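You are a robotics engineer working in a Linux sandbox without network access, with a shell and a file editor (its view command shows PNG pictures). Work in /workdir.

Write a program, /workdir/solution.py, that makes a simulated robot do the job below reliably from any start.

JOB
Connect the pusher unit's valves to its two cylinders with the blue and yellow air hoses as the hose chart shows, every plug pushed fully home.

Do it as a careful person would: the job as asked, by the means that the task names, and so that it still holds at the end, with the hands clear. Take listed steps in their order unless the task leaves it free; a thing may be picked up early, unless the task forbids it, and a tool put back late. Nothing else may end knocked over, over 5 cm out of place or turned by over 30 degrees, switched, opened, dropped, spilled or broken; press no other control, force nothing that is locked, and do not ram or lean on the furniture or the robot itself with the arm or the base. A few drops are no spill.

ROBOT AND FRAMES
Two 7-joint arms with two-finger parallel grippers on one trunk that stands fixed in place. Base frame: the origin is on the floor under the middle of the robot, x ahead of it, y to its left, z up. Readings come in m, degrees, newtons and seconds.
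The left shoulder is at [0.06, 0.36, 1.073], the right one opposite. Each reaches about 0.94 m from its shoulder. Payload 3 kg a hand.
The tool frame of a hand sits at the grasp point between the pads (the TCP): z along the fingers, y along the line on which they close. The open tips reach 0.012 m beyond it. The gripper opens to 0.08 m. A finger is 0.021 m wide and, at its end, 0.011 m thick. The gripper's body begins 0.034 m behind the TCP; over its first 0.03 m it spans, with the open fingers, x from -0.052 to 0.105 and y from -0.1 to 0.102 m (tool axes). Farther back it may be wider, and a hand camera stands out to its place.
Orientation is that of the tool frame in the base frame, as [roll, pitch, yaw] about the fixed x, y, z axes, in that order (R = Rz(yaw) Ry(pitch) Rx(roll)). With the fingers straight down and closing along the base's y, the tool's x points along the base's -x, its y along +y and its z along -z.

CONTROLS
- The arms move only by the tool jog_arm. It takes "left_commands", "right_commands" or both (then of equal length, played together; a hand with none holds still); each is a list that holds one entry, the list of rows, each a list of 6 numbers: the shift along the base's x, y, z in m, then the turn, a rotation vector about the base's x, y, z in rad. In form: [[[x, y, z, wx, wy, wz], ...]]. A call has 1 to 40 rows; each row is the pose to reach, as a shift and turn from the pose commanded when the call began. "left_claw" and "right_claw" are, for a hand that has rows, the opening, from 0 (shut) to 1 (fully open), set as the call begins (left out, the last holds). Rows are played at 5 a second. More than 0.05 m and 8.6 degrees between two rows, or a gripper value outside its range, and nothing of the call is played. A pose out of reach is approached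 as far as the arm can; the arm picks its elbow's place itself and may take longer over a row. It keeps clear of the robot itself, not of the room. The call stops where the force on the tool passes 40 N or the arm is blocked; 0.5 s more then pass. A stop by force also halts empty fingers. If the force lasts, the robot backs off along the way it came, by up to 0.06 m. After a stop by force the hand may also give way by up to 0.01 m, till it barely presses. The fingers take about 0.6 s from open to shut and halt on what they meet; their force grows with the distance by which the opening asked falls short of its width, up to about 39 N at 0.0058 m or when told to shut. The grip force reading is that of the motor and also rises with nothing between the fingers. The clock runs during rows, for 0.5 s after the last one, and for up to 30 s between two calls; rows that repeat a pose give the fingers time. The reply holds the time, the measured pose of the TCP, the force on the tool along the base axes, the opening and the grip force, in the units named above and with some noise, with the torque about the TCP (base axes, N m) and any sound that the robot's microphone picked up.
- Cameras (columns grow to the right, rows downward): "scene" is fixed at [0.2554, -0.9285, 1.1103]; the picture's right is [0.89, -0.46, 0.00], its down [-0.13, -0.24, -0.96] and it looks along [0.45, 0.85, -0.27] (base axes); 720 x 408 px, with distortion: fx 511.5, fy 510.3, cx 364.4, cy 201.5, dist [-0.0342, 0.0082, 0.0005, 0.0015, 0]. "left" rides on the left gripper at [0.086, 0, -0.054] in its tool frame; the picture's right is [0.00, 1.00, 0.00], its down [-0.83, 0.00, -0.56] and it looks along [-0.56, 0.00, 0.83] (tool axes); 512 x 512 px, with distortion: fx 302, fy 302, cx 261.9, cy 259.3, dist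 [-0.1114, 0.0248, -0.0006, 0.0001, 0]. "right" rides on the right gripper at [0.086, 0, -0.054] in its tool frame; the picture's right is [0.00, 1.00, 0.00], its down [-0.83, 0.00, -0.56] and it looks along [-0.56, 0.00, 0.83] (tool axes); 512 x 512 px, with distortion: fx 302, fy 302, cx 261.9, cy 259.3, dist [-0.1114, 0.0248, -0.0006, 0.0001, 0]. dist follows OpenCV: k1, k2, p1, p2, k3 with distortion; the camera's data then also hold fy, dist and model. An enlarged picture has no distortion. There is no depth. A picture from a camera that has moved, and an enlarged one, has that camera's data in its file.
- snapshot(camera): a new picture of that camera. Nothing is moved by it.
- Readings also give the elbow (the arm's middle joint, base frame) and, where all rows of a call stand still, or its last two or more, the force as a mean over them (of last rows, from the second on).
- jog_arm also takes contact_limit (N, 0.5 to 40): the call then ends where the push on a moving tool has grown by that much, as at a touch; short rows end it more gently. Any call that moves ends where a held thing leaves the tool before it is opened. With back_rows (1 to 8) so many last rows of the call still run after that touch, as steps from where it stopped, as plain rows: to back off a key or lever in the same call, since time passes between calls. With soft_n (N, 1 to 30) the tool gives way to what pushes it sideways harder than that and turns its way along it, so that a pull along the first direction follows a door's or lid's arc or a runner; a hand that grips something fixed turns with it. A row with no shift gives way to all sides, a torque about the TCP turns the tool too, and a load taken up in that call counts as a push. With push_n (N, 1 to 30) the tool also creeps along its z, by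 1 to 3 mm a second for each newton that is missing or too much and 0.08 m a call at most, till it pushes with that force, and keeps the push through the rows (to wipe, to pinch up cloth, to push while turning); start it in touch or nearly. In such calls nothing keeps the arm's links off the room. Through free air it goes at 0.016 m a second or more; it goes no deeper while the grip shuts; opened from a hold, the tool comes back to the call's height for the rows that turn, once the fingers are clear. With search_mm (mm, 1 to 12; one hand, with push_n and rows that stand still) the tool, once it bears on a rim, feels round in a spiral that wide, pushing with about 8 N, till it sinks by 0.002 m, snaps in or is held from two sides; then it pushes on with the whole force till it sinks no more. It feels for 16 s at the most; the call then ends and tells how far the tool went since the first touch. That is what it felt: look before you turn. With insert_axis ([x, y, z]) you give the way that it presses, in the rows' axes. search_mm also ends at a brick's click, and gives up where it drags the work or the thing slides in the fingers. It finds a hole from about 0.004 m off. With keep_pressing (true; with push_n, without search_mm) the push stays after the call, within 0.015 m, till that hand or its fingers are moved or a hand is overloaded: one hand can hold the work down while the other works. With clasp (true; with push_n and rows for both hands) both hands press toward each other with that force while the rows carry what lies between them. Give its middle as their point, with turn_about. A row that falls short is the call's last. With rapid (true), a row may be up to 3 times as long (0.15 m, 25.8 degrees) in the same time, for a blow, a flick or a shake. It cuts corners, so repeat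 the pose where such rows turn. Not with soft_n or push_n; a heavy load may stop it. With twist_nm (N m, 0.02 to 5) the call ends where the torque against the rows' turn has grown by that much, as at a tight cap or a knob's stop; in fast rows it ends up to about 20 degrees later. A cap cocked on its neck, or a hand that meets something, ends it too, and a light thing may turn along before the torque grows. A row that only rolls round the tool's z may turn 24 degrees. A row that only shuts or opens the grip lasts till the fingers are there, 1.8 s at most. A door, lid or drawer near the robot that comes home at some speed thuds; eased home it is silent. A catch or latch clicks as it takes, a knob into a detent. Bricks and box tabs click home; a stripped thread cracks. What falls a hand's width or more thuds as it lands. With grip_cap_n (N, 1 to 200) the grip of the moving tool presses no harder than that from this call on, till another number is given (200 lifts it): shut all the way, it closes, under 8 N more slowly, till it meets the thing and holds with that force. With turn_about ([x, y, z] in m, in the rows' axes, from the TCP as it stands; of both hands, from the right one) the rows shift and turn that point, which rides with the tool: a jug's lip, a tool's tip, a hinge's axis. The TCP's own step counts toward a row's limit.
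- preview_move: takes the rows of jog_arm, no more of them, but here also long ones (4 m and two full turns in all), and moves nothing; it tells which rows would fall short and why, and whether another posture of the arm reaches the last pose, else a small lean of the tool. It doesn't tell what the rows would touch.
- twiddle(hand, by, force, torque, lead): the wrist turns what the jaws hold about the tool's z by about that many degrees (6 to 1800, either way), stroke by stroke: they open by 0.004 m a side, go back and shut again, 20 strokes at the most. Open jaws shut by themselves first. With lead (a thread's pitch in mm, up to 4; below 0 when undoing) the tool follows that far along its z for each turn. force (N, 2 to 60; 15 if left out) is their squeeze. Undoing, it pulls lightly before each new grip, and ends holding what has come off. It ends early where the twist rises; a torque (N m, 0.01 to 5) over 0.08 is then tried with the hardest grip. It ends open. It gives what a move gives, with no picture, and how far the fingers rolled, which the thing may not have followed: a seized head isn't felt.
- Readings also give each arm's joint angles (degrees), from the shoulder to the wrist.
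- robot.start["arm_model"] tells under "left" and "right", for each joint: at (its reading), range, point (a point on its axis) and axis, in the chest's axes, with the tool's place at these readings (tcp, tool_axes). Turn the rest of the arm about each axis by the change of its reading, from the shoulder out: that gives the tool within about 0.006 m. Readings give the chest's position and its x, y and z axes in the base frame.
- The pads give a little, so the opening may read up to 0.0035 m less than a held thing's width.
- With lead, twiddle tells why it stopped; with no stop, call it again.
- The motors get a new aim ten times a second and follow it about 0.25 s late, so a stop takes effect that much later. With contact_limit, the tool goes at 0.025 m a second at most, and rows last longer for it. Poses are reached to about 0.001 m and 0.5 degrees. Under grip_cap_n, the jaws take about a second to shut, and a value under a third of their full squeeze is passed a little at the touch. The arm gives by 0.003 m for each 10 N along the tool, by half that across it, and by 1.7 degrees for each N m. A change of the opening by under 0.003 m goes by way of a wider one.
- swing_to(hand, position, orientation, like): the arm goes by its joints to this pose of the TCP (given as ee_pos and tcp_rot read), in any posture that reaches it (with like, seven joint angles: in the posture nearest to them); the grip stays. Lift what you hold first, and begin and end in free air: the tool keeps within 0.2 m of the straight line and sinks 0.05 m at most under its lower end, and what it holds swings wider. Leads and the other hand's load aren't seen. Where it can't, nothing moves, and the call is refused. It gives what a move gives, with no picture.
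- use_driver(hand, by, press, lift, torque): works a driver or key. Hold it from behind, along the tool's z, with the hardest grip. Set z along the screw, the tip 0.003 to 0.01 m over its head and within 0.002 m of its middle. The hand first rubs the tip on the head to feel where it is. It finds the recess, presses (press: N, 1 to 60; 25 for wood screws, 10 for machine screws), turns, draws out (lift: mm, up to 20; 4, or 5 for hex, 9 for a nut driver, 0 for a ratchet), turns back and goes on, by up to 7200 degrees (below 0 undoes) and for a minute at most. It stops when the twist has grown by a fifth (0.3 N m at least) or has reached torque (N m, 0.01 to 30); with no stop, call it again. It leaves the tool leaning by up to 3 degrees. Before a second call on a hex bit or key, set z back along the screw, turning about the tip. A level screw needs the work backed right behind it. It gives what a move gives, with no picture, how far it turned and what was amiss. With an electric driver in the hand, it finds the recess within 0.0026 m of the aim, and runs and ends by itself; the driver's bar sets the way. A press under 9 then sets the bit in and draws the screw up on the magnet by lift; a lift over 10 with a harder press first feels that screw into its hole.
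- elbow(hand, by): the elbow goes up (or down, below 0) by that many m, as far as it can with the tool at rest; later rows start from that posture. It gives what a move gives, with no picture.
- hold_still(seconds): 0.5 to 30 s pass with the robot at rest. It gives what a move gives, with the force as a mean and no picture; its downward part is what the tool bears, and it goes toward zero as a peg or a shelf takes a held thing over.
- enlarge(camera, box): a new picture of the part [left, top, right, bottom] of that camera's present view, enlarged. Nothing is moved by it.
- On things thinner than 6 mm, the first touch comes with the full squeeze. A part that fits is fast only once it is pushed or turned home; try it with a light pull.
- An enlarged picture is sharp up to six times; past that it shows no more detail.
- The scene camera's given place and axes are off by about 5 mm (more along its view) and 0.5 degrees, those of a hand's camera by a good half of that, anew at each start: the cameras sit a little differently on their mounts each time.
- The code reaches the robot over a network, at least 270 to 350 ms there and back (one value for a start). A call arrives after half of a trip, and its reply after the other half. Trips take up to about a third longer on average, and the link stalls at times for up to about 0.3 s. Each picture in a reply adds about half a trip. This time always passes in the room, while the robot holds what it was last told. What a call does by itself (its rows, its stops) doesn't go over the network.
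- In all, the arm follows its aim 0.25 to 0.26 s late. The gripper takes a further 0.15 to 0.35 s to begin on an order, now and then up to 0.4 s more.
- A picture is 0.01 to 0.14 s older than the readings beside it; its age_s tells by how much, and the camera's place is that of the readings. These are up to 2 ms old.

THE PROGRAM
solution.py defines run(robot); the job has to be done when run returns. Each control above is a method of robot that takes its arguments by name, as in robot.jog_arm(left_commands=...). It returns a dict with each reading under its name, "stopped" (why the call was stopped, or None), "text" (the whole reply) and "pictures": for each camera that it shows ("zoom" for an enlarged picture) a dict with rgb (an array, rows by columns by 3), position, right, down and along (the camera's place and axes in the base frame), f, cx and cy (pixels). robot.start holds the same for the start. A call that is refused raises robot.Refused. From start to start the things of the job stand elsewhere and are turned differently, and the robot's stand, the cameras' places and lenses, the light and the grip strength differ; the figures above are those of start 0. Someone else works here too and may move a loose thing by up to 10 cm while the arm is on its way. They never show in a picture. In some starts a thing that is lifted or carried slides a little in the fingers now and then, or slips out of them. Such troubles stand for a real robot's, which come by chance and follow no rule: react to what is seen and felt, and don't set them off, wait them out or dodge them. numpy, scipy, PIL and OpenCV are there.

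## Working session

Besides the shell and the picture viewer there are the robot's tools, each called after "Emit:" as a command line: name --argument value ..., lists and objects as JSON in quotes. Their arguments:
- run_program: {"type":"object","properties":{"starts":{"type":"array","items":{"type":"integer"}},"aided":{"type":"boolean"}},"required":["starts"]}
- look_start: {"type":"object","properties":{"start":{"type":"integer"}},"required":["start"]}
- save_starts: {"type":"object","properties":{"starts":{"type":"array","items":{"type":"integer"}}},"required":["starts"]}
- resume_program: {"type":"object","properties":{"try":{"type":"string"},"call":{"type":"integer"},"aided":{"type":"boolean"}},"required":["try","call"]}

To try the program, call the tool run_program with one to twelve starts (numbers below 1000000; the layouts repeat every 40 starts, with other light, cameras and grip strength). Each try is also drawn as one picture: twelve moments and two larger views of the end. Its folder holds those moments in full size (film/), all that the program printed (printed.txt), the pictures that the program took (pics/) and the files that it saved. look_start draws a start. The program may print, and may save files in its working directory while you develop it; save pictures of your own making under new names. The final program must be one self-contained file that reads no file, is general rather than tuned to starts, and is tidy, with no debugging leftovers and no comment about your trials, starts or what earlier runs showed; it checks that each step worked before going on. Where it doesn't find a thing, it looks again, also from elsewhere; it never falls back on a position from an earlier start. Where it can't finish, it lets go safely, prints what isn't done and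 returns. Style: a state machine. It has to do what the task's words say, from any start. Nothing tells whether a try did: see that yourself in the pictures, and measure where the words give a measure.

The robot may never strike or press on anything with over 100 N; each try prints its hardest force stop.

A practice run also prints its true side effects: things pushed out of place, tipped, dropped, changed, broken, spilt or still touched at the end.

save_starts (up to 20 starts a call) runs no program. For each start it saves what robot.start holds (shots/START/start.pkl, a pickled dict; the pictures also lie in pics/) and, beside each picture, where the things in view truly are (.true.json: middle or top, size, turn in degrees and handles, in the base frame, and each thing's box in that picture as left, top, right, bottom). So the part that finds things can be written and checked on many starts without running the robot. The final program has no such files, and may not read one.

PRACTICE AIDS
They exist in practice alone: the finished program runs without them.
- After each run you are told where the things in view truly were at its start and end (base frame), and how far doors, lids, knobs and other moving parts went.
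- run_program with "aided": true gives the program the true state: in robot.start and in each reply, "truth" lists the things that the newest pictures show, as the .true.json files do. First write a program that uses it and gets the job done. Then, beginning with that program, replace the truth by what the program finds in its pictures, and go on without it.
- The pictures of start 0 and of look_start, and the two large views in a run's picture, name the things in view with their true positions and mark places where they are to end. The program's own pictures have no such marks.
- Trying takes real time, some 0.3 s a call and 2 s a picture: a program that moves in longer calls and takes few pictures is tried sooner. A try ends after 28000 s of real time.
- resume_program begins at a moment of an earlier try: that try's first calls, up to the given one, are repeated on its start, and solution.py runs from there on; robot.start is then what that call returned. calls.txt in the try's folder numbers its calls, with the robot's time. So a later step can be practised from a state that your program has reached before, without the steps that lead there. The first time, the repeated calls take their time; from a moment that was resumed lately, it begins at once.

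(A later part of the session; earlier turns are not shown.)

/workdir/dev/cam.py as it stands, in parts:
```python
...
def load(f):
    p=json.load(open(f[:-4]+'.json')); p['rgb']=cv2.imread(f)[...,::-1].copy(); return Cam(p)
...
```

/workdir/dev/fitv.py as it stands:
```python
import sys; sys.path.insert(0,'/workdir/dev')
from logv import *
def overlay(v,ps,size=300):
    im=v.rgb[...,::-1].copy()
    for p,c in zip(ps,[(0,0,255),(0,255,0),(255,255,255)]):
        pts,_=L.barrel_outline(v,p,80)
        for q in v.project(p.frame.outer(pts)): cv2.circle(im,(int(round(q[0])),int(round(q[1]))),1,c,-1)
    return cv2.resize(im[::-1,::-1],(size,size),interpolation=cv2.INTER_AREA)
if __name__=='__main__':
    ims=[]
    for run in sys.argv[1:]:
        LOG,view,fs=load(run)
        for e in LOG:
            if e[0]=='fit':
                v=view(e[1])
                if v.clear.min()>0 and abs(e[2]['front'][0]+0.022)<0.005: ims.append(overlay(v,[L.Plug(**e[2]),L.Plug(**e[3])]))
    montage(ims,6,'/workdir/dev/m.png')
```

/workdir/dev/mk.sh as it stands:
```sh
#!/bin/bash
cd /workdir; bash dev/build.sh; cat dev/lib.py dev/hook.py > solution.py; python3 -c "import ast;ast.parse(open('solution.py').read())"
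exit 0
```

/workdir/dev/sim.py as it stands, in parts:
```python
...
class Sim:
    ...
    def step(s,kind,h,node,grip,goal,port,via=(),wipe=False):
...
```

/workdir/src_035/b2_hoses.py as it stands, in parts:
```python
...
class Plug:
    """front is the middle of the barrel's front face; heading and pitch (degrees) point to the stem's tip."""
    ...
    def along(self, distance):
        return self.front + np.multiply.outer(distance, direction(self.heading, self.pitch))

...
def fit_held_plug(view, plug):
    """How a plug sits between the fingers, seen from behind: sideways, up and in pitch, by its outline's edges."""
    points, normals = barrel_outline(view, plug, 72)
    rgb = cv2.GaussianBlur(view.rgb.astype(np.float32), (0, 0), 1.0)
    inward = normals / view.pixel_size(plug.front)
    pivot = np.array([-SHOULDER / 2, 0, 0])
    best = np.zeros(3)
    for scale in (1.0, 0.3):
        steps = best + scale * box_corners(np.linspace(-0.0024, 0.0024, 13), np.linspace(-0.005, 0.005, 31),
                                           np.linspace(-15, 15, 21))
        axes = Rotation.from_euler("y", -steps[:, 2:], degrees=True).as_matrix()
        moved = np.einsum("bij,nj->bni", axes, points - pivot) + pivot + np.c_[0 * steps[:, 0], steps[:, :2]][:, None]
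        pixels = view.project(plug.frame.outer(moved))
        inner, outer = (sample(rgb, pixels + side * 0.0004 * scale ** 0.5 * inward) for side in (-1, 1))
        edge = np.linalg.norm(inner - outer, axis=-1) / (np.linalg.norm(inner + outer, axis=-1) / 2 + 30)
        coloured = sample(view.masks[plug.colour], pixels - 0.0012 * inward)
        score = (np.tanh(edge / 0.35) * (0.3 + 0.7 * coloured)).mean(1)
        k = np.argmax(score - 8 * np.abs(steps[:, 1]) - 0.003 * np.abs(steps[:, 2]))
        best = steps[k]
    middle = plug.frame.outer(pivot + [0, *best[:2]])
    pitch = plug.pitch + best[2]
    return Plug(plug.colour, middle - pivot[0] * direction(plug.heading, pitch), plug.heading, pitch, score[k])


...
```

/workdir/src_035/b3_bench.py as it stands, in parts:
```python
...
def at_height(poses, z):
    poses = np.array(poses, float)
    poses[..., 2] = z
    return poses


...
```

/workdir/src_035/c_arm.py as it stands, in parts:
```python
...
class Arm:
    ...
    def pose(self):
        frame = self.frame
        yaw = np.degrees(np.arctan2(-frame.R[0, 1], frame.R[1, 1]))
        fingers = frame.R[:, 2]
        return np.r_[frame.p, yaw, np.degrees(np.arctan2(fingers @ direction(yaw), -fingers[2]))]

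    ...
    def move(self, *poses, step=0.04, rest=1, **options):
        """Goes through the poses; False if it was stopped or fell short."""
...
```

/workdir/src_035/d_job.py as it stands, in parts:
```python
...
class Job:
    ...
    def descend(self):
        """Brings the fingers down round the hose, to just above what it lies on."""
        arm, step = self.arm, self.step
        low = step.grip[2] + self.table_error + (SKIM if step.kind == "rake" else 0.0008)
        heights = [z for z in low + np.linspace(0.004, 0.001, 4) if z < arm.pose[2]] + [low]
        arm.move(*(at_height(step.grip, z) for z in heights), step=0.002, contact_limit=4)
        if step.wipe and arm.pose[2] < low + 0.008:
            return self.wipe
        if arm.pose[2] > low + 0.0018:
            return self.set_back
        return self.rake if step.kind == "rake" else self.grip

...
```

```bash
cd /workdir; python3 - <<'E'
import re
p='src/b2_hoses.py'; s=open(p).read()
a="np.linspace(-0.0024, 0.0024, 13), np.linspace(-0.005, 0.005, 31),"
assert a in s
s=s.replace(a,"np.linspace(-0.0036, 0.0036, 19), np.linspace(-0.005, 0.005, 31),")
open(p,'w').write(s)
p='src/d_job.py'; s=open(p).read()
a="""        arm.move(*(at_height(step.grip, z) for z in heights), step=0.002, contact_limit=4)
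        if step.wipe"""
b="""        arm.move(*(at_height(step.grip, z) for z in heights), step=0.002, contact_limit=4)
        if not arm.reply["stopped"] and arm.pose[2] > low + 0.0012:
            arm.move(at_height(step.grip, low), step=0.0006, contact_limit=4)
        if step.wipe"""
assert a in s
s=s.replace(a,b)
open(p,'w').write(s)
E
grep -h "unit" runs/035_start{62,94,64,63,66}/*/log.txt runs/035_start{62,94,64,63,66}/log.txt 2>/dev/null; ls runs/035_start62; grep -n -B3 -A6 "^descend" runs/035_start62/log.txt | grep -B6 -A3 "^set_back" | head -40; cat dev/t1?.py | grep -l fit_held 2>/dev/null; grep -l fit_held dev/*.py
```

```text
find_unit (call 1)
   unit [0.7956, -0.1786, 0.7759] [0.0023, -0.0005, 0.0018]
find_unit (call 1)
   unit [0.7953, -0.1791, 0.7755] [-0.0002, -0.0018, -0.0013]
find_unit (call 1)
   unit [0.795, -0.1792, 0.7752] [0.0014, -0.0022, -0.0088]
find_unit (call 1)
   unit [0.796, -0.1806, 0.7751] [0.0012, -0.0007, -0.0003]
find_unit (call 1)
   unit [0.795, -0.1808, 0.7756] [0.0034, -0.0021, -0.0002]
calls.txt
film
film.png
log.pkl
log.txt
pics
printed.txt
solution.py
dev/hook.py
dev/lib.py
dev/lib_016.py
dev/lib_025.py
dev/lib_032.py
dev/lib_035.py
dev/t7.py
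```

```bash
cd /workdir; bash dev/mk.sh; cat dev/t7.py; cat dev/logv.py; cat dev/lg.py; grep -n "set_back" -B8 runs/035_start62/log.txt | cut -c1-200 | head -50
```

```text
import sys,time; sys.path.insert(0,'/workdir/dev')
from fitv import *
ims=[]
for run in sys.argv[1:]:
    LOG,view,fs=load(run); prev=None
    for e in LOG:
        if e[0]=='step': first=True
        if e[0]=='fit':
            v=view(e[1])
            if v.clear.min()>0 and abs(e[2]['front'][0]+0.022)<0.005:
                if first: held=L.Plug(**e[2]).moved(v.tool.inverse())
                first=False
                p=held.moved(v.tool); t=time.time(); r=L.fit_held_plug(v,p)
                print((1000*p.frame.inner(r.front)).round(1),(1000*(p.frame.inner(r.along(L.STEM))))[1:].round(1),round(r.pitch-p.pitch,1),round(r.quality,2),round(time.time()-t,2))
                ims.append(overlay(v,[p,r]))
montage(ims,6,'/workdir/dev/m.png')
# usage: logv.py RUN [first last] : one tile for each planned step
import sys,glob,pickle,json; sys.path.insert(0,'/workdir/dev')
import lib as L, numpy as np, cv2
from io_ import *
def load(run):
    LOG,VS=pickle.load(open(run+'/log.pkl','rb'))
    fs=[f for f in glob.glob(run+'/pics/*.png') if not os.path.basename(f).startswith('000')]
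    fs.sort(key=lambda f:int(os.path.basename(f).split('_')[0]))
    def view(i):
        d=VS[i]; p=dict(rgb=cv2.imread(fs[i])[...,::-1].copy(),f=d['K'][0,0],fy=d['K'][1,1],cx=d['K'][0,2],cy=d['K'][1,2],dist=d['dist'])
        v=L.View(p,L.Frame(*d['cam']),L.Frame(*d['tool']))
        if d['hide']: v.hide_hand(d['width'])
        v.classify(d['gains']); return v
    return LOG,view,fs
def hoses(ds): return [L.Hose(tuple(p and L.Plug(**p) for p in d['plugs']),d['path'],d['cost'],d['doubtful']) for d in ds]
if __name__=='__main__':
    run=sys.argv[1]; a,b=(int(sys.argv[2]),int(sys.argv[3])) if len(sys.argv)>3 else (0,99)
    LOG,view,fs=load(run); ims=[]; n=0; last=None; res=0.0018
    def tile(e,st):
        V=[view(i) for i in range(e[1]-4,e[1])]; V.sort(key=lambda v:v.camera.p[1]); H=hoses(e[2])
        im,px=draw(L,V,H,x=(0.03,-0.30),y=(0.42,-0.42),res=res)
        t=f'{n} '+' '.join('%.0f%s'%(h.cost,'?' if h.doubtful else '') for h in H)
        if st:
            g=st[4]; e2=st[5] if st[5] is not None else L.port_place(st[6]); cv2.arrowedLine(im,px(g),px(e2),(0,255,0),2,tipLength=0.08)
            t+=f' | {st[1]} {g[3]:.0f}>{(st[5][3] if st[5] is not None else 0):.0f} w{st[7]:.1f}'
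        cv2.putText(im,t,(3,im.shape[0]-5),0,0.42,(0,0,255),1,cv2.LINE_AA); return im
    for e in LOG:
        if e[0]=='survey': last=e
        if e[0]=='step':
            if a<=n<=b: ims.append(tile(last,e))
            n+=1
    if n<=b: ims.append(tile(last,None))
    montage(ims,4,'/workdir/dev/m.png')
import sys,re,glob,ast,numpy as np
def parse(run):
    st=None; out=[]
    for l in open(run+'/log.txt'):
        if not l.startswith(' '): st=l.split()[0]; continue
        m=re.match(r"\s+play (\d+) (\d+) -> (\[.*?\]) (\[.*?\]) at (\[.*?\]) (\[.*?\]) w (\S+) F (\[.*?\]) (\{.*?\}) t (\S+) ?(.*)",l)
        if m: out.append(dict(st=st,call=int(m[1]),rows=int(m[2]),goal=eval(m[3])+eval(m[4]),at=eval(m[5])+eval(m[6]),w=float(m[7]),F=eval(m[8]),opt=m[9],rest=m[11]))
        else: out.append(dict(st=st,text=l.strip()))
    return out
84-   play 57 7 -> [-0.1699, 0.3301, 0.0299] [88.8, 20.0] at [-0.1705, 0.3341, 0.0283] [88.7, 20.1] w 0.0216 F [0.1, 0.1, 0.2] {} t 182.2  
85-   view 16 call 58
86-   fit: d [-1.0, 1.6, 0.0] tip [-1.0, 1.5, 0.0] dh -0.3 dp 0.0 q 0.89
87-   play 59 6 -> [-0.1716, 0.3291, -0.0031] [88.5, 20.0] at [-0.1729, 0.3288, -0.0027] [88.8, 20.1] w 0.0216 F [0.2, 0.1, 0.2] {'contact_limit': 6} t 185.3  
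88-   play 60 3 -> [-0.1716, 0.3291, -0.0031] [88.5, 20.0] at [-0.1712, 0.3295, -0.0041] [88.3, 20.3] w 0.0216 F [0.2, 0.1, -0.3] {'contact_limit': 6} t 186.8  
89-   play 61 3 -> [-0.1716, 0.3291, -0.0031] [88.5, 20.0] at [-0.1721, 0.3293, -0.003] [88.3, 20.1] w 0.0216 F [-0.3, -0.1, 0.6] {'contact_limit': 6} t 188.2  
90-descend (call 61)
91-   play 62 12 -> [-0.1716, 0.3291, -0.0202] [88.5, 20.0] at [-0.1713, 0.3284, -0.0183] [88.7, 19.8] w 0.0216 F [-0.4, 0.2, 0.2] {'contact_limit': 4} t 191.4  
92:set_back (call 62)
```

```bash
cd /workdir; python3 dev/t7.py runs/035_start62 runs/035_start94 runs/035_start66
```

```text
[-0.   2.2 -1. ] [ 2.2 -0.8] 0.8 0.62 1.26
```

View /workdir/dev/m.png

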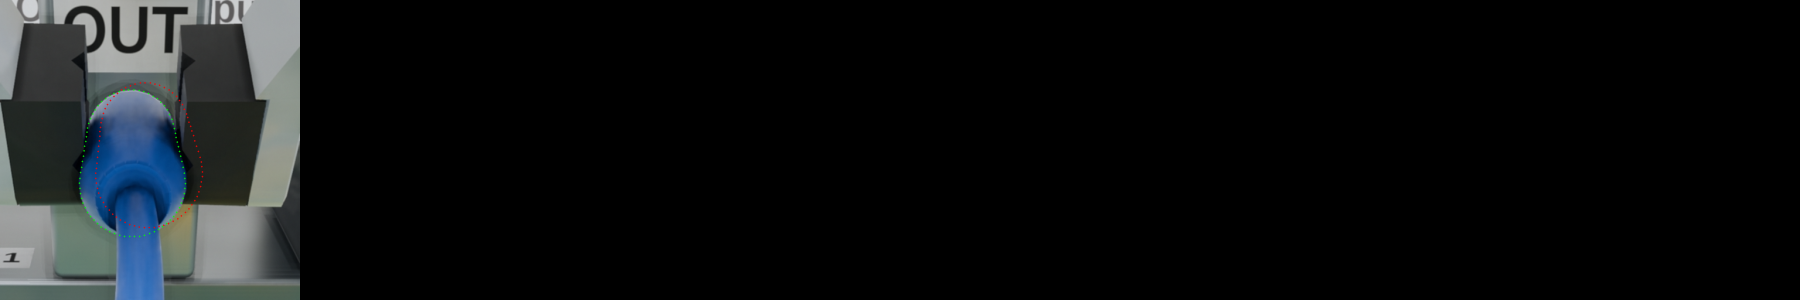

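```bash
cd /workdir; cat > dev/t28.py <<'E'
import sys,time; sys.path.insert(0,'/workdir/dev')
from fitv import *
for run in sys.argv[1:]:
    LOG,view,fs=load(run); out=[]
    VS=pickle.load(open(run+'/log.pkl','rb'))[1]
    for e in LOG:
        if e[0]=='fit' and not VS[e[1]]['hide']:
            v=view(e[1]); p=L.Plug(**e[2]); old=L.Plug(**e[3]); r=L.fit_held_plug(v,p)
            d=1000*(r.along(L.STEM)-old.along(L.STEM))
            out.append('%.1f/%.1f'%(d[1],d[2]))
    print(run,' '.join(out),flush=True)
E
sed -i 's/^from fitv import \*/from fitv import *\nimport pickle/' dev/t28.py; python3 dev/t28.py runs/035_start*
```

```text
runs/035_start59 0.0/0.0 0.0/0.0 -0.0/0.0 0.0/0.0 0.0/0.0 0.0/0.0 0.0/0.0 0.0/0.0
runs/035_start60 0.0/0.0 0.0/0.0 0.0/0.0 0.0/0.0 0.0/0.0 0.0/0.0 0.0/0.0 0.0/0.0
runs/035_start61 0.0/0.0 0.0/0.0 0.0/0.0 0.0/0.0 0.0/0.0 0.0/0.0 0.0/0.0 0.0/0.0
runs/035_start62 -0.0/0.0 0.0/0.0 0.0/0.0 0.0/0.0 0.0/0.0 0.0/0.0 -0.0/0.0 0.0/0.0 0.0/0.0 0.0/0.0
runs/035_start63 0.0/0.0 0.0/0.0 0.0/0.0 0.0/0.0 0.0/0.0 0.0/0.0 0.0/0.0 0.0/0.0
runs/035_start64 0.0/0.0 0.0/0.0 0.0/0.0 0.0/0.0 0.0/0.0 0.0/0.0 0.0/0.0 0.0/0.0
runs/035_start65 0.0/0.0 0.0/0.0 0.0/0.0 0.0/0.0 0.0/0.0 0.0/0.0 0.0/0.0 0.0/0.0
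runs/035_start66 -0.0/0.0 0.0/0.0 0.0/0.0 0.0/0.0 -0.0/0.0 0.0/0.0 0.0/0.0 0.0/0.0
runs/035_start67 0.0/0.0 0.0/0.0 0.0/0.0 0.0/0.0 -0.0/0.0 0.0/0.0 0.0/0.0 0.0/0.0
runs/035_start68 0.0/0.0 0.0/0.0 0.0/0.0 0.0/0.0 0.0/0.0 0.0/0.0 0.0/0.0 0.0/0.0
runs/035_start69 0.0/0.0 0.0/0.0 0.0/0.0 0.0/0.0 0.0/0.0 -0.0/0.0 0.0/0.0 0.0/0.0
runs/035_start94 0.0/0.0 0.0/0.0 0.0/0.0 0.0/0.0 0.0/0.0 0.0/0.0 0.0/0.0 0.0/0.0
```

Emit:
run_program --starts '[70,71,72,73,74,75,76,77,78,79,80,81]'

```text
start 70: the program ran to its end; ended at 973 s after 310 calls; force stops 0; side effects: none; picture: runs/036_start70/film.png
truly, at the start (base frame, m): blue air hose middle [0.717, -0.269, 0.747]; blue hose plug middle [0.789, -0.091, 0.747], turned 162.0 degrees; blue hose plug middle [0.653, -0.45, 0.747], turned -18.0 degrees; yellow air hose middle [0.731, -0.093, 0.743]; yellow hose plug middle [0.731, 0.098, 0.747], turned -7.0 degrees; yellow hose plug middle [0.765, -0.281, 0.747], turned -165.0 degrees; blue air hose middle [0.679, -0.095, 0.743]; blue hose plug middle [0.675, 0.097, 0.747], turned 2.0 degrees; blue hose plug middle [0.669, -0.287, 0.747], turned 174.0 degrees; yellow air hose middle [0.742, -0.196, 0.745]; yellow hose plug middle [0.756, -0.005, 0.747], turned -179.0 degrees; yellow hose plug middle [0.709, -0.385, 0.747], turned -16.0 degrees; guide pillar middle [0.7, 0.225, 0.784], turned 0.0 degrees; guide pillar middle [0.75, 0.225, 0.784], turned 0.0 degrees; cavity insert middle [0.62, 0.315, 0.752], turned 6.0 degrees; guide pillar middle [0.8, 0.225, 0.784], turned 0.0 degrees
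truly, at the end (base frame, m): blue air hose middle [0.688, -0.248, 0.758]; blue hose plug middle [0.787, -0.295, 0.776], turned 90.0 degrees; blue hose plug middle [0.787, -0.198, 0.776], turned 90.0 degrees; yellow air hose middle [0.695, -0.071, 0.762]; yellow hose plug middle [0.787, -0.162, 0.776], turned -80.0 degrees; yellow hose plug middle [0.787, 0.025, 0.776], turned 94.0 degrees; blue air hose middle [0.688, -0.097, 0.757]; blue hose plug middle [0.787, -0.126, 0.776], turned -89.0 degrees; blue hose plug middle [0.787, -0.065, 0.776], turned -90.0 degrees; yellow air hose middle [0.691, -0.307, 0.762]; yellow hose plug middle [0.787, -0.385, 0.776], turned -92.0 degrees; yellow hose plug middle [0.787, -0.234, 0.776], turned -91.0 degrees; bronze filter middle [0.705, -0.62, 0.757], turned 0.0 degrees; bronze filter middle [0.755, -0.62, 0.757], turned 0.0 degrees; bronze filter middle [0.805, -0.62, 0.757], turned 0.0 degrees; pick head body middle [0.625, -0.78, 0.769], turned -84.0 degrees
Done: 1A to pusher 1 OUT.
Done: 1B to pusher 1 BACK.
Done: 2A to pusher 2 OUT.
Done: 2B to pusher 2 BACK.
 rake 2A 2OUT? rake 1A 1OUT p 2B 2BACK 1B 1BACK | real 1637

start 71: the program ran to its end; ended at 962 s after 305 calls; force stops 0; side effects: none; picture: runs/036_start71/film.png
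truly, at the start (base frame, m): blue air hose middle [0.702, -0.023, 0.743]; blue hose plug middle [0.714, 0.168, 0.747], turned 177.0 degrees; blue hose plug middle [0.691, -0.215, 0.747], turned -3.0 degrees; yellow air hose middle [0.596, -0.13, 0.743]; yellow hose plug middle [0.624, 0.06, 0.747], turned 172.0 degrees; yellow hose plug middle [0.569, -0.32, 0.747], turned -8.0 degrees; blue air hose middle [0.654, -0.162, 0.743]; blue hose plug middle [0.661, 0.03, 0.747], turned 178.0 degrees; blue hose plug middle [0.648, -0.354, 0.747], turned -2.0 degrees; yellow air hose middle [0.707, -0.198, 0.743]; yellow hose plug middle [0.732, -0.007, 0.747], turned 173.0 degrees; yellow hose plug middle [0.684, -0.388, 0.747], turned -7.0 degrees; guide pillar middle [0.7, 0.275, 0.784], turned 0.0 degrees; bronze filter middle [0.705, -0.57, 0.757], turned 0.0 degrees; bronze filter middle [0.755, -0.57, 0.757], turned 0.0 degrees; guide pillar middle [0.75, 0.275, 0.784], turned 0.0 degrees
truly, at the end (base frame, m): blue air hose middle [0.688, -0.198, 0.758]; blue hose plug middle [0.787, -0.148, 0.776], turned -90.0 degrees; blue hose plug middle [0.787, -0.245, 0.776], turned -91.0 degrees; yellow air hose middle [0.692, -0.258, 0.757]; yellow hose plug middle [0.787, -0.184, 0.776], turned 89.0 degrees; yellow hose plug middle [0.787, -0.335, 0.776], turned -94.0 degrees; blue air hose middle [0.687, -0.048, 0.758]; blue hose plug middle [0.787, -0.015, 0.776], turned -89.0 degrees; blue hose plug middle [0.787, -0.076, 0.776], turned -129.0 degrees; yellow air hose middle [0.697, -0.02, 0.757]; yellow hose plug middle [0.787, 0.075, 0.776], turned -89.0 degrees; yellow hose plug middle [0.787, -0.112, 0.776], turned 94.0 degrees; bronze filter middle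 [0.705, -0.57, 0.757], turned 0.0 degrees; bronze filter middle [0.755, -0.57, 0.757], turned 0.0 degrees; bronze filter middle [0.805, -0.57, 0.757], turned 0.0 degrees
Done: 1A to pusher 1 OUT.
Done: 1B to pusher 1 BACK.
Done: 2A to pusher 2 OUT.
Done: 2B to pusher 2 BACK.
 2B 2BACK rake p 2A 2OUT p 1B 1BACK 1A 1OUT | real 1626

start 72: the program ran to its end; ended at 1211 s after 399 calls; force stops 0; side effects: none; picture: runs/036_start72/film.png
truly, at the start (base frame, m): blue air hose middle [0.629, -0.287, 0.743]; blue hose plug middle [0.564, -0.106, 0.747], turned -159.0 degrees; blue hose plug middle [0.68, -0.471, 0.747], turned 11.0 degrees; yellow air hose middle [0.624, -0.159, 0.745]; yellow hose plug middle [0.607, 0.029, 0.747], turned -165.0 degrees; yellow hose plug middle [0.59, -0.346, 0.747], turned -30.0 degrees; blue air hose middle [0.728, -0.245, 0.743]; blue hose plug middle [0.781, -0.063, 0.747], turned 157.0 degrees; blue hose plug middle [0.725, -0.433, 0.747], turned 10.0 degrees; yellow air hose middle [0.713, -0.088, 0.745]; yellow hose plug middle [0.703, 0.1, 0.747], turned 175.0 degrees; yellow hose plug middle [0.78, -0.264, 0.747], turned 28.0 degrees; guide pillar middle [0.7, 0.225, 0.784], turned 0.0 degrees; guide pillar middle [0.75, 0.225, 0.784], turned 0.0 degrees; cavity insert middle [0.62, 0.315, 0.752], turned 6.0 degrees; guide pillar middle [0.8, 0.225, 0.784], turned 0.0 degrees
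truly, at the end (base frame, m): blue air hose middle [0.688, -0.244, 0.759]; blue hose plug middle [0.787, -0.198, 0.776], turned -90.0 degrees; blue hose plug middle [0.787, -0.295, 0.776], turned -89.0 degrees; yellow air hose middle [0.697, -0.07, 0.757]; yellow hose plug middle [0.787, -0.162, 0.776], turned -90.0 degrees; blue air hose middle [0.687, -0.099, 0.758]; blue hose plug middle [0.787, -0.126, 0.776], turned -90.0 degrees; blue hose plug middle [0.787, -0.065, 0.776], turned 94.0 degrees; yellow air hose middle [0.693, -0.308, 0.758]; yellow hose plug middle [0.787, -0.234, 0.776], turned 90.0 degrees; yellow hose plug middle [0.787, -0.385, 0.776], turned 91.0 degrees; bronze filter middle [0.705, -0.62, 0.757], turned 0.0 degrees; bronze filter middle [0.755, -0.62, 0.757], turned 0.0 degrees; bronze filter middle [0.805, -0.62, 0.757], turned 0.0 degrees
Done: 1A to pusher 1 OUT.
Done: 1B to pusher 1 BACK.
Done: 2A to pusher 2 OUT.
Done: 2B to pusher 2 BACK.
 rake 2B p p 2BACK 1B 1BACK rake p[grip>set_] rake wipe p 2A 2OUT 1A 1OUT | real 2024

start 73: the program ran to its end; ended at 876 s after 280 calls; force stops 0; side effects: none; picture: runs/036_start73/film.png
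truly, at the start (base frame, m): blue air hose middle [0.637, -0.082, 0.743]; blue hose plug middle [0.71, 0.095, 0.747], turned 156.0 degrees; blue hose plug middle [0.581, -0.265, 0.747], turned -14.0 degrees; yellow air hose middle [0.752, -0.283, 0.743]; yellow hose plug middle [0.764, -0.091, 0.747], turned 176.0 degrees; yellow hose plug middle [0.741, -0.475, 0.747], turned -4.0 degrees; blue air hose middle [0.664, -0.143, 0.745]; blue hose plug middle [0.593, 0.028, 0.747], turned -130.0 degrees; blue hose plug middle [0.659, -0.329, 0.747], turned -16.0 degrees; yellow air hose middle [0.715, -0.255, 0.743]; yellow hose plug middle [0.725, -0.063, 0.747], turned 177.0 degrees; yellow hose plug middle [0.706, -0.447, 0.747], turned -3.0 degrees; guide pillar middle [0.7, 0.225, 0.784], turned 0.0 degrees; guide pillar middle [0.75, 0.225, 0.784], turned 0.0 degrees; cavity insert middle [0.62, 0.315, 0.752], turned 6.0 degrees; guide pillar middle [0.8, 0.225, 0.784], turned 0.0 degrees
truly, at the end (base frame, m): blue air hose middle [0.688, -0.245, 0.758]; blue hose plug middle [0.787, -0.295, 0.776], turned 88.0 degrees; blue hose plug middle [0.787, -0.198, 0.776], turned 88.0 degrees; yellow air hose middle [0.692, -0.308, 0.757]; yellow hose plug middle [0.787, -0.385, 0.776], turned -88.0 degrees; yellow hose plug middle [0.787, -0.234, 0.776], turned -90.0 degrees; blue air hose middle [0.687, -0.098, 0.757]; blue hose plug middle [0.787, -0.126, 0.776], turned -89.0 degrees; blue hose plug middle [0.787, -0.065, 0.775], turned -94.0 degrees; yellow air hose middle [0.696, -0.071, 0.757]; yellow hose plug middle [0.787, 0.025, 0.776], turned -87.0 degrees; yellow hose plug middle [0.787, -0.162, 0.776], turned 92.0 degrees; bronze filter middle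 [0.705, -0.62, 0.757], turned 0.0 degrees; bronze filter middle [0.755, -0.62, 0.757], turned 0.0 degrees; bronze filter middle [0.805, -0.62, 0.757], turned 0.0 degrees; pick head body middle [0.625, -0.78, 0.769], turned -84.0 degrees
Done: 1A to pusher 1 OUT.
Done: 1B to pusher 1 BACK.
Done: 2A to pusher 2 OUT.
Done: 2B to pusher 2 BACK.
 rake 1B 1BACK rake 2B 2BACK 2A 2OUT 1A 1OUT | real 1585

start 74: the program ran to its end; ended at 992 s after 330 calls; force stops 0; side effects: none; picture: runs/036_start74/film.png
truly, at the start (base frame, m): blue air hose middle [0.704, -0.267, 0.743]; blue hose plug middle [0.75, -0.081, 0.747], turned 166.0 degrees; blue hose plug middle [0.66, -0.454, 0.747], turned -14.0 degrees; yellow air hose middle [0.597, -0.148, 0.743]; yellow hose plug middle [0.621, 0.042, 0.747], turned 173.0 degrees; yellow hose plug middle [0.575, -0.339, 0.747], turned -7.0 degrees; blue air hose middle [0.675, -0.135, 0.743]; blue hose plug middle [0.684, 0.057, 0.747], turned 178.0 degrees; blue hose plug middle [0.668, -0.326, 0.747], turned -2.0 degrees; yellow air hose middle [0.771, -0.126, 0.743]; yellow hose plug middle [0.773, 0.066, 0.747], turned 180.0 degrees; yellow hose plug middle [0.771, -0.318, 0.747], turned 0.0 degrees; bronze filter middle [0.705, -0.62, 0.757], turned 0.0 degrees; bronze filter middle [0.755, -0.62, 0.757], turned 0.0 degrees
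truly, at the end (base frame, m): blue air hose middle [0.688, -0.243, 0.756]; blue hose plug middle [0.787, -0.295, 0.776], turned 88.0 degrees; blue hose plug middle [0.787, -0.198, 0.776], turned 90.0 degrees; yellow air hose middle [0.696, -0.07, 0.757]; yellow hose plug middle [0.787, 0.025, 0.776], turned -85.0 degrees; yellow hose plug middle [0.787, -0.162, 0.776], turned 92.0 degrees; blue air hose middle [0.687, -0.099, 0.758]; blue hose plug middle [0.787, -0.126, 0.776], turned 91.0 degrees; blue hose plug middle [0.787, -0.065, 0.776], turned 90.0 degrees; yellow air hose middle [0.691, -0.31, 0.76]; yellow hose plug middle [0.787, -0.234, 0.776], turned 88.0 degrees; yellow hose plug middle [0.787, -0.385, 0.776], turned -98.0 degrees; bronze filter middle [0.705, -0.62, 0.757], turned 0.0 degrees; bronze filter middle [0.755, -0.62, 0.757], turned 0.0 degrees; bronze filter middle [0.805, -0.62, 0.757], turned 0.0 degrees
Done: 1A to pusher 1 OUT.
Done: 1B to pusher 1 BACK.
Done: 2A to pusher 2 OUT.
Done: 2B to pusher 2 BACK.
 p 1B[test_hold>regr] 1BACK 2A 2OUT wipe p 2B 2BACK 1A 1OUT | real 1769

start 75: the program ran to its end; ended at 948 s after 297 calls; force stops 0; side effects: none; picture: runs/036_start75/film.png
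truly, at the start (base frame, m): blue air hose middle [0.609, -0.117, 0.743]; blue hose plug middle [0.631, 0.073, 0.747], turned 174.0 degrees; blue hose plug middle [0.589, -0.308, 0.747], turned -6.0 degrees; yellow air hose middle [0.653, -0.243, 0.743]; yellow hose plug middle [0.692, -0.056, 0.747], turned 168.0 degrees; yellow hose plug middle [0.615, -0.432, 0.747], turned -12.0 degrees; blue air hose middle [0.729, -0.259, 0.743]; blue hose plug middle [0.737, -0.067, 0.747], turned 178.0 degrees; blue hose plug middle [0.724, -0.451, 0.747], turned -2.0 degrees; yellow air hose middle [0.715, -0.078, 0.743]; yellow hose plug middle [0.716, 0.114, 0.747], turned -180.0 degrees; yellow hose plug middle [0.717, -0.27, 0.747], turned 0.0 degrees; guide pillar middle [0.7, 0.225, 0.784], turned 0.0 degrees; guide pillar middle [0.75, 0.225, 0.784], turned 0.0 degrees; cavity insert middle [0.62, 0.315, 0.752], turned 6.0 degrees; guide pillar middle [0.8, 0.225, 0.784], turned 0.0 degrees
truly, at the end (base frame, m): blue air hose middle [0.689, -0.106, 0.757]; blue hose plug middle [0.787, -0.065, 0.776], turned -91.0 degrees; blue hose plug middle [0.787, -0.126, 0.776], turned 92.0 degrees; yellow air hose middle [0.691, -0.307, 0.76]; yellow hose plug middle [0.787, -0.385, 0.776], turned -81.0 degrees; yellow hose plug middle [0.787, -0.234, 0.776], turned -91.0 degrees; blue air hose middle [0.688, -0.247, 0.757]; blue hose plug middle [0.787, -0.295, 0.776], turned 91.0 degrees; blue hose plug middle [0.787, -0.198, 0.776], turned 90.0 degrees; yellow air hose middle [0.695, -0.068, 0.762]; yellow hose plug middle [0.787, -0.162, 0.776], turned 90.0 degrees; yellow hose plug middle [0.787, 0.025, 0.775], turned 93.0 degrees; guide pillar middle [0.7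, 0.225, 0.784], turned 0.0 degrees; guide pillar middle [0.75, 0.225, 0.784], turned 0.0 degrees; guide pillar middle [0.8, 0.225, 0.784], turned 0.0 degrees; thick guide pillar middle [0.85, 0.225, 0.784], turned 0.0 degrees
Done: 1A to pusher 1 OUT.
Done: 1B to pusher 1 BACK.
Done: 2A to pusher 2 OUT.
Done: 2B to pusher 2 BACK.
 rake 2A 2OUT 1A 1OUT rake p 1B 1BACK 2B 2BACK | real 1742

start 76: the program ran to its end; ended at 969 s after 310 calls; force stops 0; side effects: none; picture: runs/036_start76/film.png
truly, at the start (base frame, m): blue air hose middle [0.64, -0.314, 0.746]; blue hose plug middle [0.589, -0.129, 0.747], turned -163.0 degrees; blue hose plug middle [0.701, -0.496, 0.747], turned 19.0 degrees; yellow air hose middle [0.64, -0.203, 0.743]; yellow hose plug middle [0.634, -0.012, 0.747], turned -171.0 degrees; yellow hose plug middle [0.619, -0.394, 0.747], turned -10.0 degrees; blue air hose middle [0.743, -0.274, 0.743]; blue hose plug middle [0.733, -0.083, 0.747], turned -177.0 degrees; blue hose plug middle [0.756, -0.466, 0.747], turned 3.0 degrees; yellow air hose middle [0.701, -0.08, 0.743]; yellow hose plug middle [0.674, 0.111, 0.747], turned -172.0 degrees; yellow hose plug middle [0.73, -0.269, 0.747], turned 8.0 degrees; guide pillar middle [0.7, 0.225, 0.784], turned 0.0 degrees; guide pillar middle [0.75, 0.225, 0.784], turned 0.0 degrees; guide pillar middle [0.8, 0.225, 0.784], turned 0.0 degrees; cavity insert middle [0.62, 0.315, 0.752], turned 6.0 degrees
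truly, at the end (base frame, m): blue air hose middle [0.688, -0.096, 0.756]; blue hose plug middle [0.787, -0.065, 0.776], turned -83.0 degrees; blue hose plug middle [0.787, -0.126, 0.776], turned 91.0 degrees; yellow air hose middle [0.695, -0.07, 0.761]; yellow hose plug middle [0.787, -0.162, 0.776], turned -88.0 degrees; yellow hose plug middle [0.787, 0.025, 0.776], turned 104.0 degrees; blue air hose middle [0.688, -0.244, 0.758]; blue hose plug middle [0.787, -0.198, 0.776], turned -90.0 degrees; blue hose plug middle [0.787, -0.295, 0.776], turned -91.0 degrees; yellow air hose middle [0.692, -0.309, 0.758]; yellow hose plug middle [0.787, -0.234, 0.776], turned 88.0 degrees; yellow hose plug middle [0.787, -0.385, 0.776], turned -102.0 degrees; bronze filter middle [0.705, -0.62, 0.757], turned 0.0 degrees; bronze filter middle [0.755, -0.62, 0.757], turned 0.0 degrees; bronze filter middle [0.805, -0.62, 0.757], turned 0.0 degrees
Done: 1A to pusher 1 OUT.
Done: 1B to pusher 1 BACK.
Done: 2A to pusher 2 OUT.
Done: 2B to pusher 2 BACK.
 2B p p 2BACK rake 2A 2OUT 1A 1OUT 1B 1BACK | real 1704

start 77: the program ran to its end; ended at 899 s after 285 calls; force stops 0; side effects: none; picture: runs/036_start77/film.png
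truly, at the start (base frame, m): blue air hose middle [0.6, -0.113, 0.743]; blue hose plug middle [0.598, 0.079, 0.747], turned -179.0 degrees; blue hose plug middle [0.604, -0.305, 0.747], turned 1.0 degrees; yellow air hose middle [0.68, -0.298, 0.743]; yellow hose plug middle [0.619, -0.116, 0.747], turned -159.0 degrees; yellow hose plug middle [0.727, -0.484, 0.747], turned 10.0 degrees; blue air hose middle [0.683, -0.261, 0.745]; blue hose plug middle [0.69, -0.07, 0.747], turned 2.0 degrees; blue hose plug middle [0.655, -0.451, 0.747], turned 169.0 degrees; yellow air hose middle [0.743, -0.196, 0.743]; yellow hose plug middle [0.747, -0.004, 0.747], turned 179.0 degrees; yellow hose plug middle [0.742, -0.388, 0.747], turned -1.0 degrees; guide pillar middle [0.7, 0.225, 0.784], turned 0.0 degrees; bronze filter middle [0.705, -0.62, 0.757], turned 0.0 degrees
truly, at the end (base frame, m): blue air hose middle [0.687, -0.094, 0.756]; blue hose plug middle [0.787, -0.126, 0.776], turned 89.0 degrees; blue hose plug middle [0.787, -0.065, 0.776], turned 92.0 degrees; yellow air hose middle [0.695, -0.07, 0.761]; yellow hose plug middle [0.787, -0.162, 0.776], turned 34.0 degrees; yellow hose plug middle [0.787, 0.025, 0.776], turned 94.0 degrees; blue air hose middle [0.688, -0.248, 0.761]; blue hose plug middle [0.787, -0.295, 0.776], turned -171.0 degrees; blue hose plug middle [0.787, -0.198, 0.776], turned 90.0 degrees; yellow air hose middle [0.691, -0.309, 0.758]; yellow hose plug middle [0.787, -0.234, 0.776], turned -89.0 degrees; yellow hose plug middle [0.787, -0.385, 0.776], turned -90.0 degrees; bronze filter middle [0.705, -0.62, 0.757], turned 0.0 degrees; bronze filter middle [0.755, -0.62, 0.757], turned 0.0 degrees; bronze filter middle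 [0.805, -0.62, 0.757], turned 0.0 degrees
Done: 1A to pusher 1 OUT.
Done: 1B to pusher 1 BACK.
Done: 2A to pusher 2 OUT.
Done: 2B to pusher 2 BACK.
 rake 2B 1A 2BACK p 1OUT 2A 2OUT 1B 1BACK | real 1607

start 78: the program ran to its end; ended at 935 s after 299 calls; force stops 0; side effects: none; picture: runs/036_start78/film.png
truly, at the start (base frame, m): blue air hose middle [0.674, -0.205, 0.745]; blue hose plug middle [0.596, -0.034, 0.747], turned -146.0 degrees; blue hose plug middle [0.698, -0.392, 0.747], turned -4.0 degrees; yellow air hose middle [0.59, -0.103, 0.743]; yellow hose plug middle [0.604, 0.087, 0.747], turned 167.0 degrees; yellow hose plug middle [0.607, -0.294, 0.747], turned 8.0 degrees; blue air hose middle [0.706, -0.096, 0.743]; blue hose plug middle [0.772, 0.084, 0.747], turned -18.0 degrees; blue hose plug middle [0.625, -0.269, 0.747], turned 155.0 degrees; yellow air hose middle [0.707, -0.127, 0.747]; yellow hose plug middle [0.68, 0.063, 0.747], turned 8.0 degrees; yellow hose plug middle [0.721, -0.318, 0.747], turned -176.0 degrees; guide pillar middle [0.7, 0.225, 0.784], turned 0.0 degrees
truly, at the end (base frame, m): blue air hose middle [0.687, -0.099, 0.758]; blue hose plug middle [0.787, -0.126, 0.776], turned -91.0 degrees; blue hose plug middle [0.787, -0.065, 0.776], turned 87.0 degrees; yellow air hose middle [0.696, -0.07, 0.757]; yellow hose plug middle [0.787, -0.162, 0.776], turned 91.0 degrees; yellow hose plug middle [0.787, 0.025, 0.776], turned 92.0 degrees; blue air hose middle [0.688, -0.246, 0.757]; blue hose plug middle [0.787, -0.295, 0.775], turned 79.0 degrees; blue hose plug middle [0.787, -0.198, 0.776], turned -92.0 degrees; yellow air hose middle [0.691, -0.308, 0.758]; yellow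 hose plug middle [0.787, -0.234, 0.776], turned -90.0 degrees; yellow hose plug middle [0.787, -0.385, 0.776], turned -90.0 degrees; bronze filter middle [0.705, -0.62, 0.757], turned 0.0 degrees; bronze filter middle [0.755, -0.62, 0.757], turned 0.0 degrees; bronze filter middle [0.805, -0.62, 0.757], turned 0.0 degrees
Done: 1A to pusher 1 OUT.
Done: 1B to pusher 1 BACK.
Done: 2A to pusher 2 OUT.
Done: 2B to pusher 2 BACK.
 1B 1BACK rake p 2B 2BACK 2A rake 2OUT 1A 1OUT | real 1690

start 79: the program ran to its end; ended at 932 s after 295 calls; force stops 0; side effects: none; picture: runs/036_start79/film.png
truly, at the start (base frame, m): blue air hose middle [0.578, -0.159, 0.743]; blue hose plug middle [0.574, 0.033, 0.747], turned -178.0 degrees; blue hose plug middle [0.585, -0.351, 0.747], turned 2.0 degrees; yellow air hose middle [0.743, -0.211, 0.745]; yellow hose plug middle [0.746, -0.024, 0.747], turned -169.0 degrees; yellow hose plug middle [0.669, -0.381, 0.747], turned -49.0 degrees; blue air hose middle [0.713, -0.242, 0.743]; blue hose plug middle [0.661, -0.057, 0.747], turned -170.0 degrees; blue hose plug middle [0.772, -0.424, 0.747], turned 18.0 degrees; yellow air hose middle [0.692, -0.038, 0.745]; yellow hose plug middle [0.727, 0.148, 0.747], turned -3.0 degrees; yellow hose plug middle [0.603, -0.204, 0.747], turned 147.0 degrees; guide pillar middle [0.7, 0.275, 0.784], turned 0.0 degrees; guide pillar middle [0.75, 0.275, 0.784], turned 0.0 degrees; cavity insert middle [0.62, 0.365, 0.752], turned 6.0 degrees; guide pillar middle [0.8, 0.275, 0.784], turned 0.0 degrees
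truly, at the end (base frame, m): blue air hose middle [0.688, -0.197, 0.758]; blue hose plug middle [0.787, -0.245, 0.776], turned 89.0 degrees; blue hose plug middle [0.787, -0.148, 0.776], turned 89.0 degrees; yellow air hose middle [0.696, -0.02, 0.758]; yellow hose plug middle [0.787, 0.075, 0.776], turned -90.0 degrees; yellow hose plug middle [0.787, -0.112, 0.776], turned -90.0 degrees; blue air hose middle [0.687, -0.048, 0.757]; blue hose plug middle [0.787, -0.076, 0.776], turned -90.0 degrees; blue hose plug middle [0.787, -0.015, 0.775], turned 98.0 degrees; yellow air hose middle [0.692, -0.258, 0.757]; yellow hose plug middle [0.787, -0.335, 0.776], turned 88.0 degrees; yellow hose plug middle [0.787, -0.184, 0.776], turned -91.0 degrees; bronze filter middle [0.705, -0.57, 0.757], turned 0.0 degrees; bronze filter middle [0.755, -0.57, 0.757], turned 0.0 degrees; bronze filter middle [0.805, -0.57, 0.757], turned 0.0 degrees
Done: 1A to pusher 1 OUT.
Done: 1B to pusher 1 BACK.
Done: 2A to pusher 2 OUT.
Done: 2B to pusher 2 BACK.
 p 2B 2BACK 2A 2OUT rake p 1B 1BACK 1A 1OUT | real 1625

start 80: the program ran to its end; ended at 856 s after 264 calls; force stops 0; side effects: none; picture: runs/036_start80/film.png
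truly, at the start (base frame, m): blue air hose middle [0.653, -0.301, 0.743]; blue hose plug middle [0.646, -0.109, 0.747], turned 3.0 degrees; blue hose plug middle [0.656, -0.493, 0.747], turned -179.0 degrees; yellow air hose middle [0.625, -0.196, 0.743]; yellow hose plug middle [0.615, -0.004, 0.747], turned -177.0 degrees; yellow hose plug middle [0.638, -0.387, 0.747], turned 4.0 degrees; blue air hose middle [0.708, -0.075, 0.745]; blue hose plug middle [0.758, 0.111, 0.747], turned 168.0 degrees; blue hose plug middle [0.665, -0.262, 0.747], turned -14.0 degrees; yellow air hose middle [0.701, -0.226, 0.743]; yellow hose plug middle [0.631, -0.048, 0.747], turned -152.0 degrees; yellow hose plug middle [0.749, -0.411, 0.747], turned 12.0 degrees; guide pillar middle [0.7, 0.225, 0.784], turned 0.0 degrees; cavity insert middle [0.62, 0.315, 0.752], turned 6.0 degrees; guide pillar middle [0.75, 0.225, 0.784], turned 0.0 degrees; bronze filter middle [0.705, -0.62, 0.757], turned 0.0 degrees
truly, at the end (base frame, m): blue air hose middle [0.687, -0.096, 0.757]; blue hose plug middle [0.787, -0.065, 0.776], turned -90.0 degrees; blue hose plug middle [0.787, -0.126, 0.776], turned -87.0 degrees; yellow air hose middle [0.691, -0.306, 0.761]; yellow hose plug middle [0.787, -0.234, 0.776], turned 84.0 degrees; yellow hose plug middle [0.787, -0.385, 0.776], turned -99.0 degrees; blue air hose middle [0.688, -0.245, 0.758]; blue hose plug middle [0.787, -0.295, 0.776], turned 90.0 degrees; blue hose plug middle [0.787, -0.198, 0.776], turned 90.0 degrees; yellow air hose middle [0.695, -0.068, 0.762]; yellow hose plug middle [0.787, -0.162, 0.776], turned 85.0 degrees; yellow hose plug middle [0.787, 0.025, 0.776], turned 92.0 degrees; guide pillar middle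 [0.7, 0.225, 0.784], turned 0.0 degrees; guide pillar middle [0.75, 0.225, 0.784], turned 0.0 degrees; guide pillar middle [0.8, 0.225, 0.784], turned 0.0 degrees; thick guide pillar middle [0.85, 0.225, 0.784], turned 0.0 degrees
Done: 1A to pusher 1 OUT.
Done: 1B to pusher 1 BACK.
Done: 2A to pusher 2 OUT.
Done: 2B to pusher 2 BACK.
 p 1A 1OUT 2A 2OUT 1B 1BACK 2B 2BACK | real 1518

start 81: the program ran to its end; ended at 903 s after 284 calls; force stops 0; side effects: none; picture: runs/036_start81/film.png
truly, at the start (base frame, m): blue air hose middle [0.571, -0.194, 0.743]; blue hose plug middle [0.571, -0.002, 0.747], turned -180.0 degrees; blue hose plug middle [0.573, -0.386, 0.747], turned 0.0 degrees; yellow air hose middle [0.741, -0.094, 0.743]; yellow hose plug middle [0.745, 0.098, 0.747], turned 179.0 degrees; yellow hose plug middle [0.733, -0.285, 0.747], turned -4.0 degrees; blue air hose middle [0.664, -0.282, 0.743]; blue hose plug middle [0.666, -0.09, 0.747], turned 180.0 degrees; blue hose plug middle [0.664, -0.474, 0.747], turned 0.0 degrees; yellow air hose middle [0.734, -0.166, 0.745]; yellow hose plug middle [0.775, 0.021, 0.747], turned 166.0 degrees; yellow hose plug middle [0.717, -0.356, 0.747], turned -1.0 degrees; guide pillar middle [0.7, 0.225, 0.784], turned 0.0 degrees; cavity insert middle [0.62, 0.315, 0.752], turned 6.0 degrees; guide pillar middle [0.75, 0.225, 0.784], turned 0.0 degrees; guide pillar middle [0.8, 0.225, 0.784], turned 0.0 degrees
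truly, at the end (base frame, m): blue air hose middle [0.687, -0.097, 0.756]; blue hose plug middle [0.787, -0.126, 0.776], turned 89.0 degrees; blue hose plug middle [0.787, -0.065, 0.776], turned 91.0 degrees; yellow air hose middle [0.691, -0.307, 0.761]; yellow hose plug middle [0.787, -0.234, 0.776], turned -85.0 degrees; yellow hose plug middle [0.787, -0.385, 0.776], turned -91.0 degrees; blue air hose middle [0.688, -0.247, 0.757]; blue hose plug middle [0.787, -0.295, 0.776], turned -85.0 degrees; blue hose plug middle [0.787, -0.198, 0.776], turned -91.0 degrees; yellow air hose middle [0.695, -0.069, 0.761]; yellow hose plug middle [0.787, 0.025, 0.776], turned -83.0 degrees; yellow hose plug middle [0.787, -0.162, 0.776], turned 93.0 degrees; guide pillar middle [0.7, 0.225, 0.784], turned 0.0 degrees; guide pillar middle [0.75, 0.225, 0.784], turned 0.0 degrees; guide pillar middle [0.8, 0.225, 0.784], turned 0.0 degrees; thick guide pillar middle [0.85, 0.225, 0.784], turned 0.0 degrees
Done: 1A to pusher 1 OUT.
Done: 1B to pusher 1 BACK.
Done: 2A to pusher 2 OUT.
Done: 2B to pusher 2 BACK.
 rake 1A 2A 2OUT 1OUT p 1B 1BACK 2B 2BACK | real 1655
```

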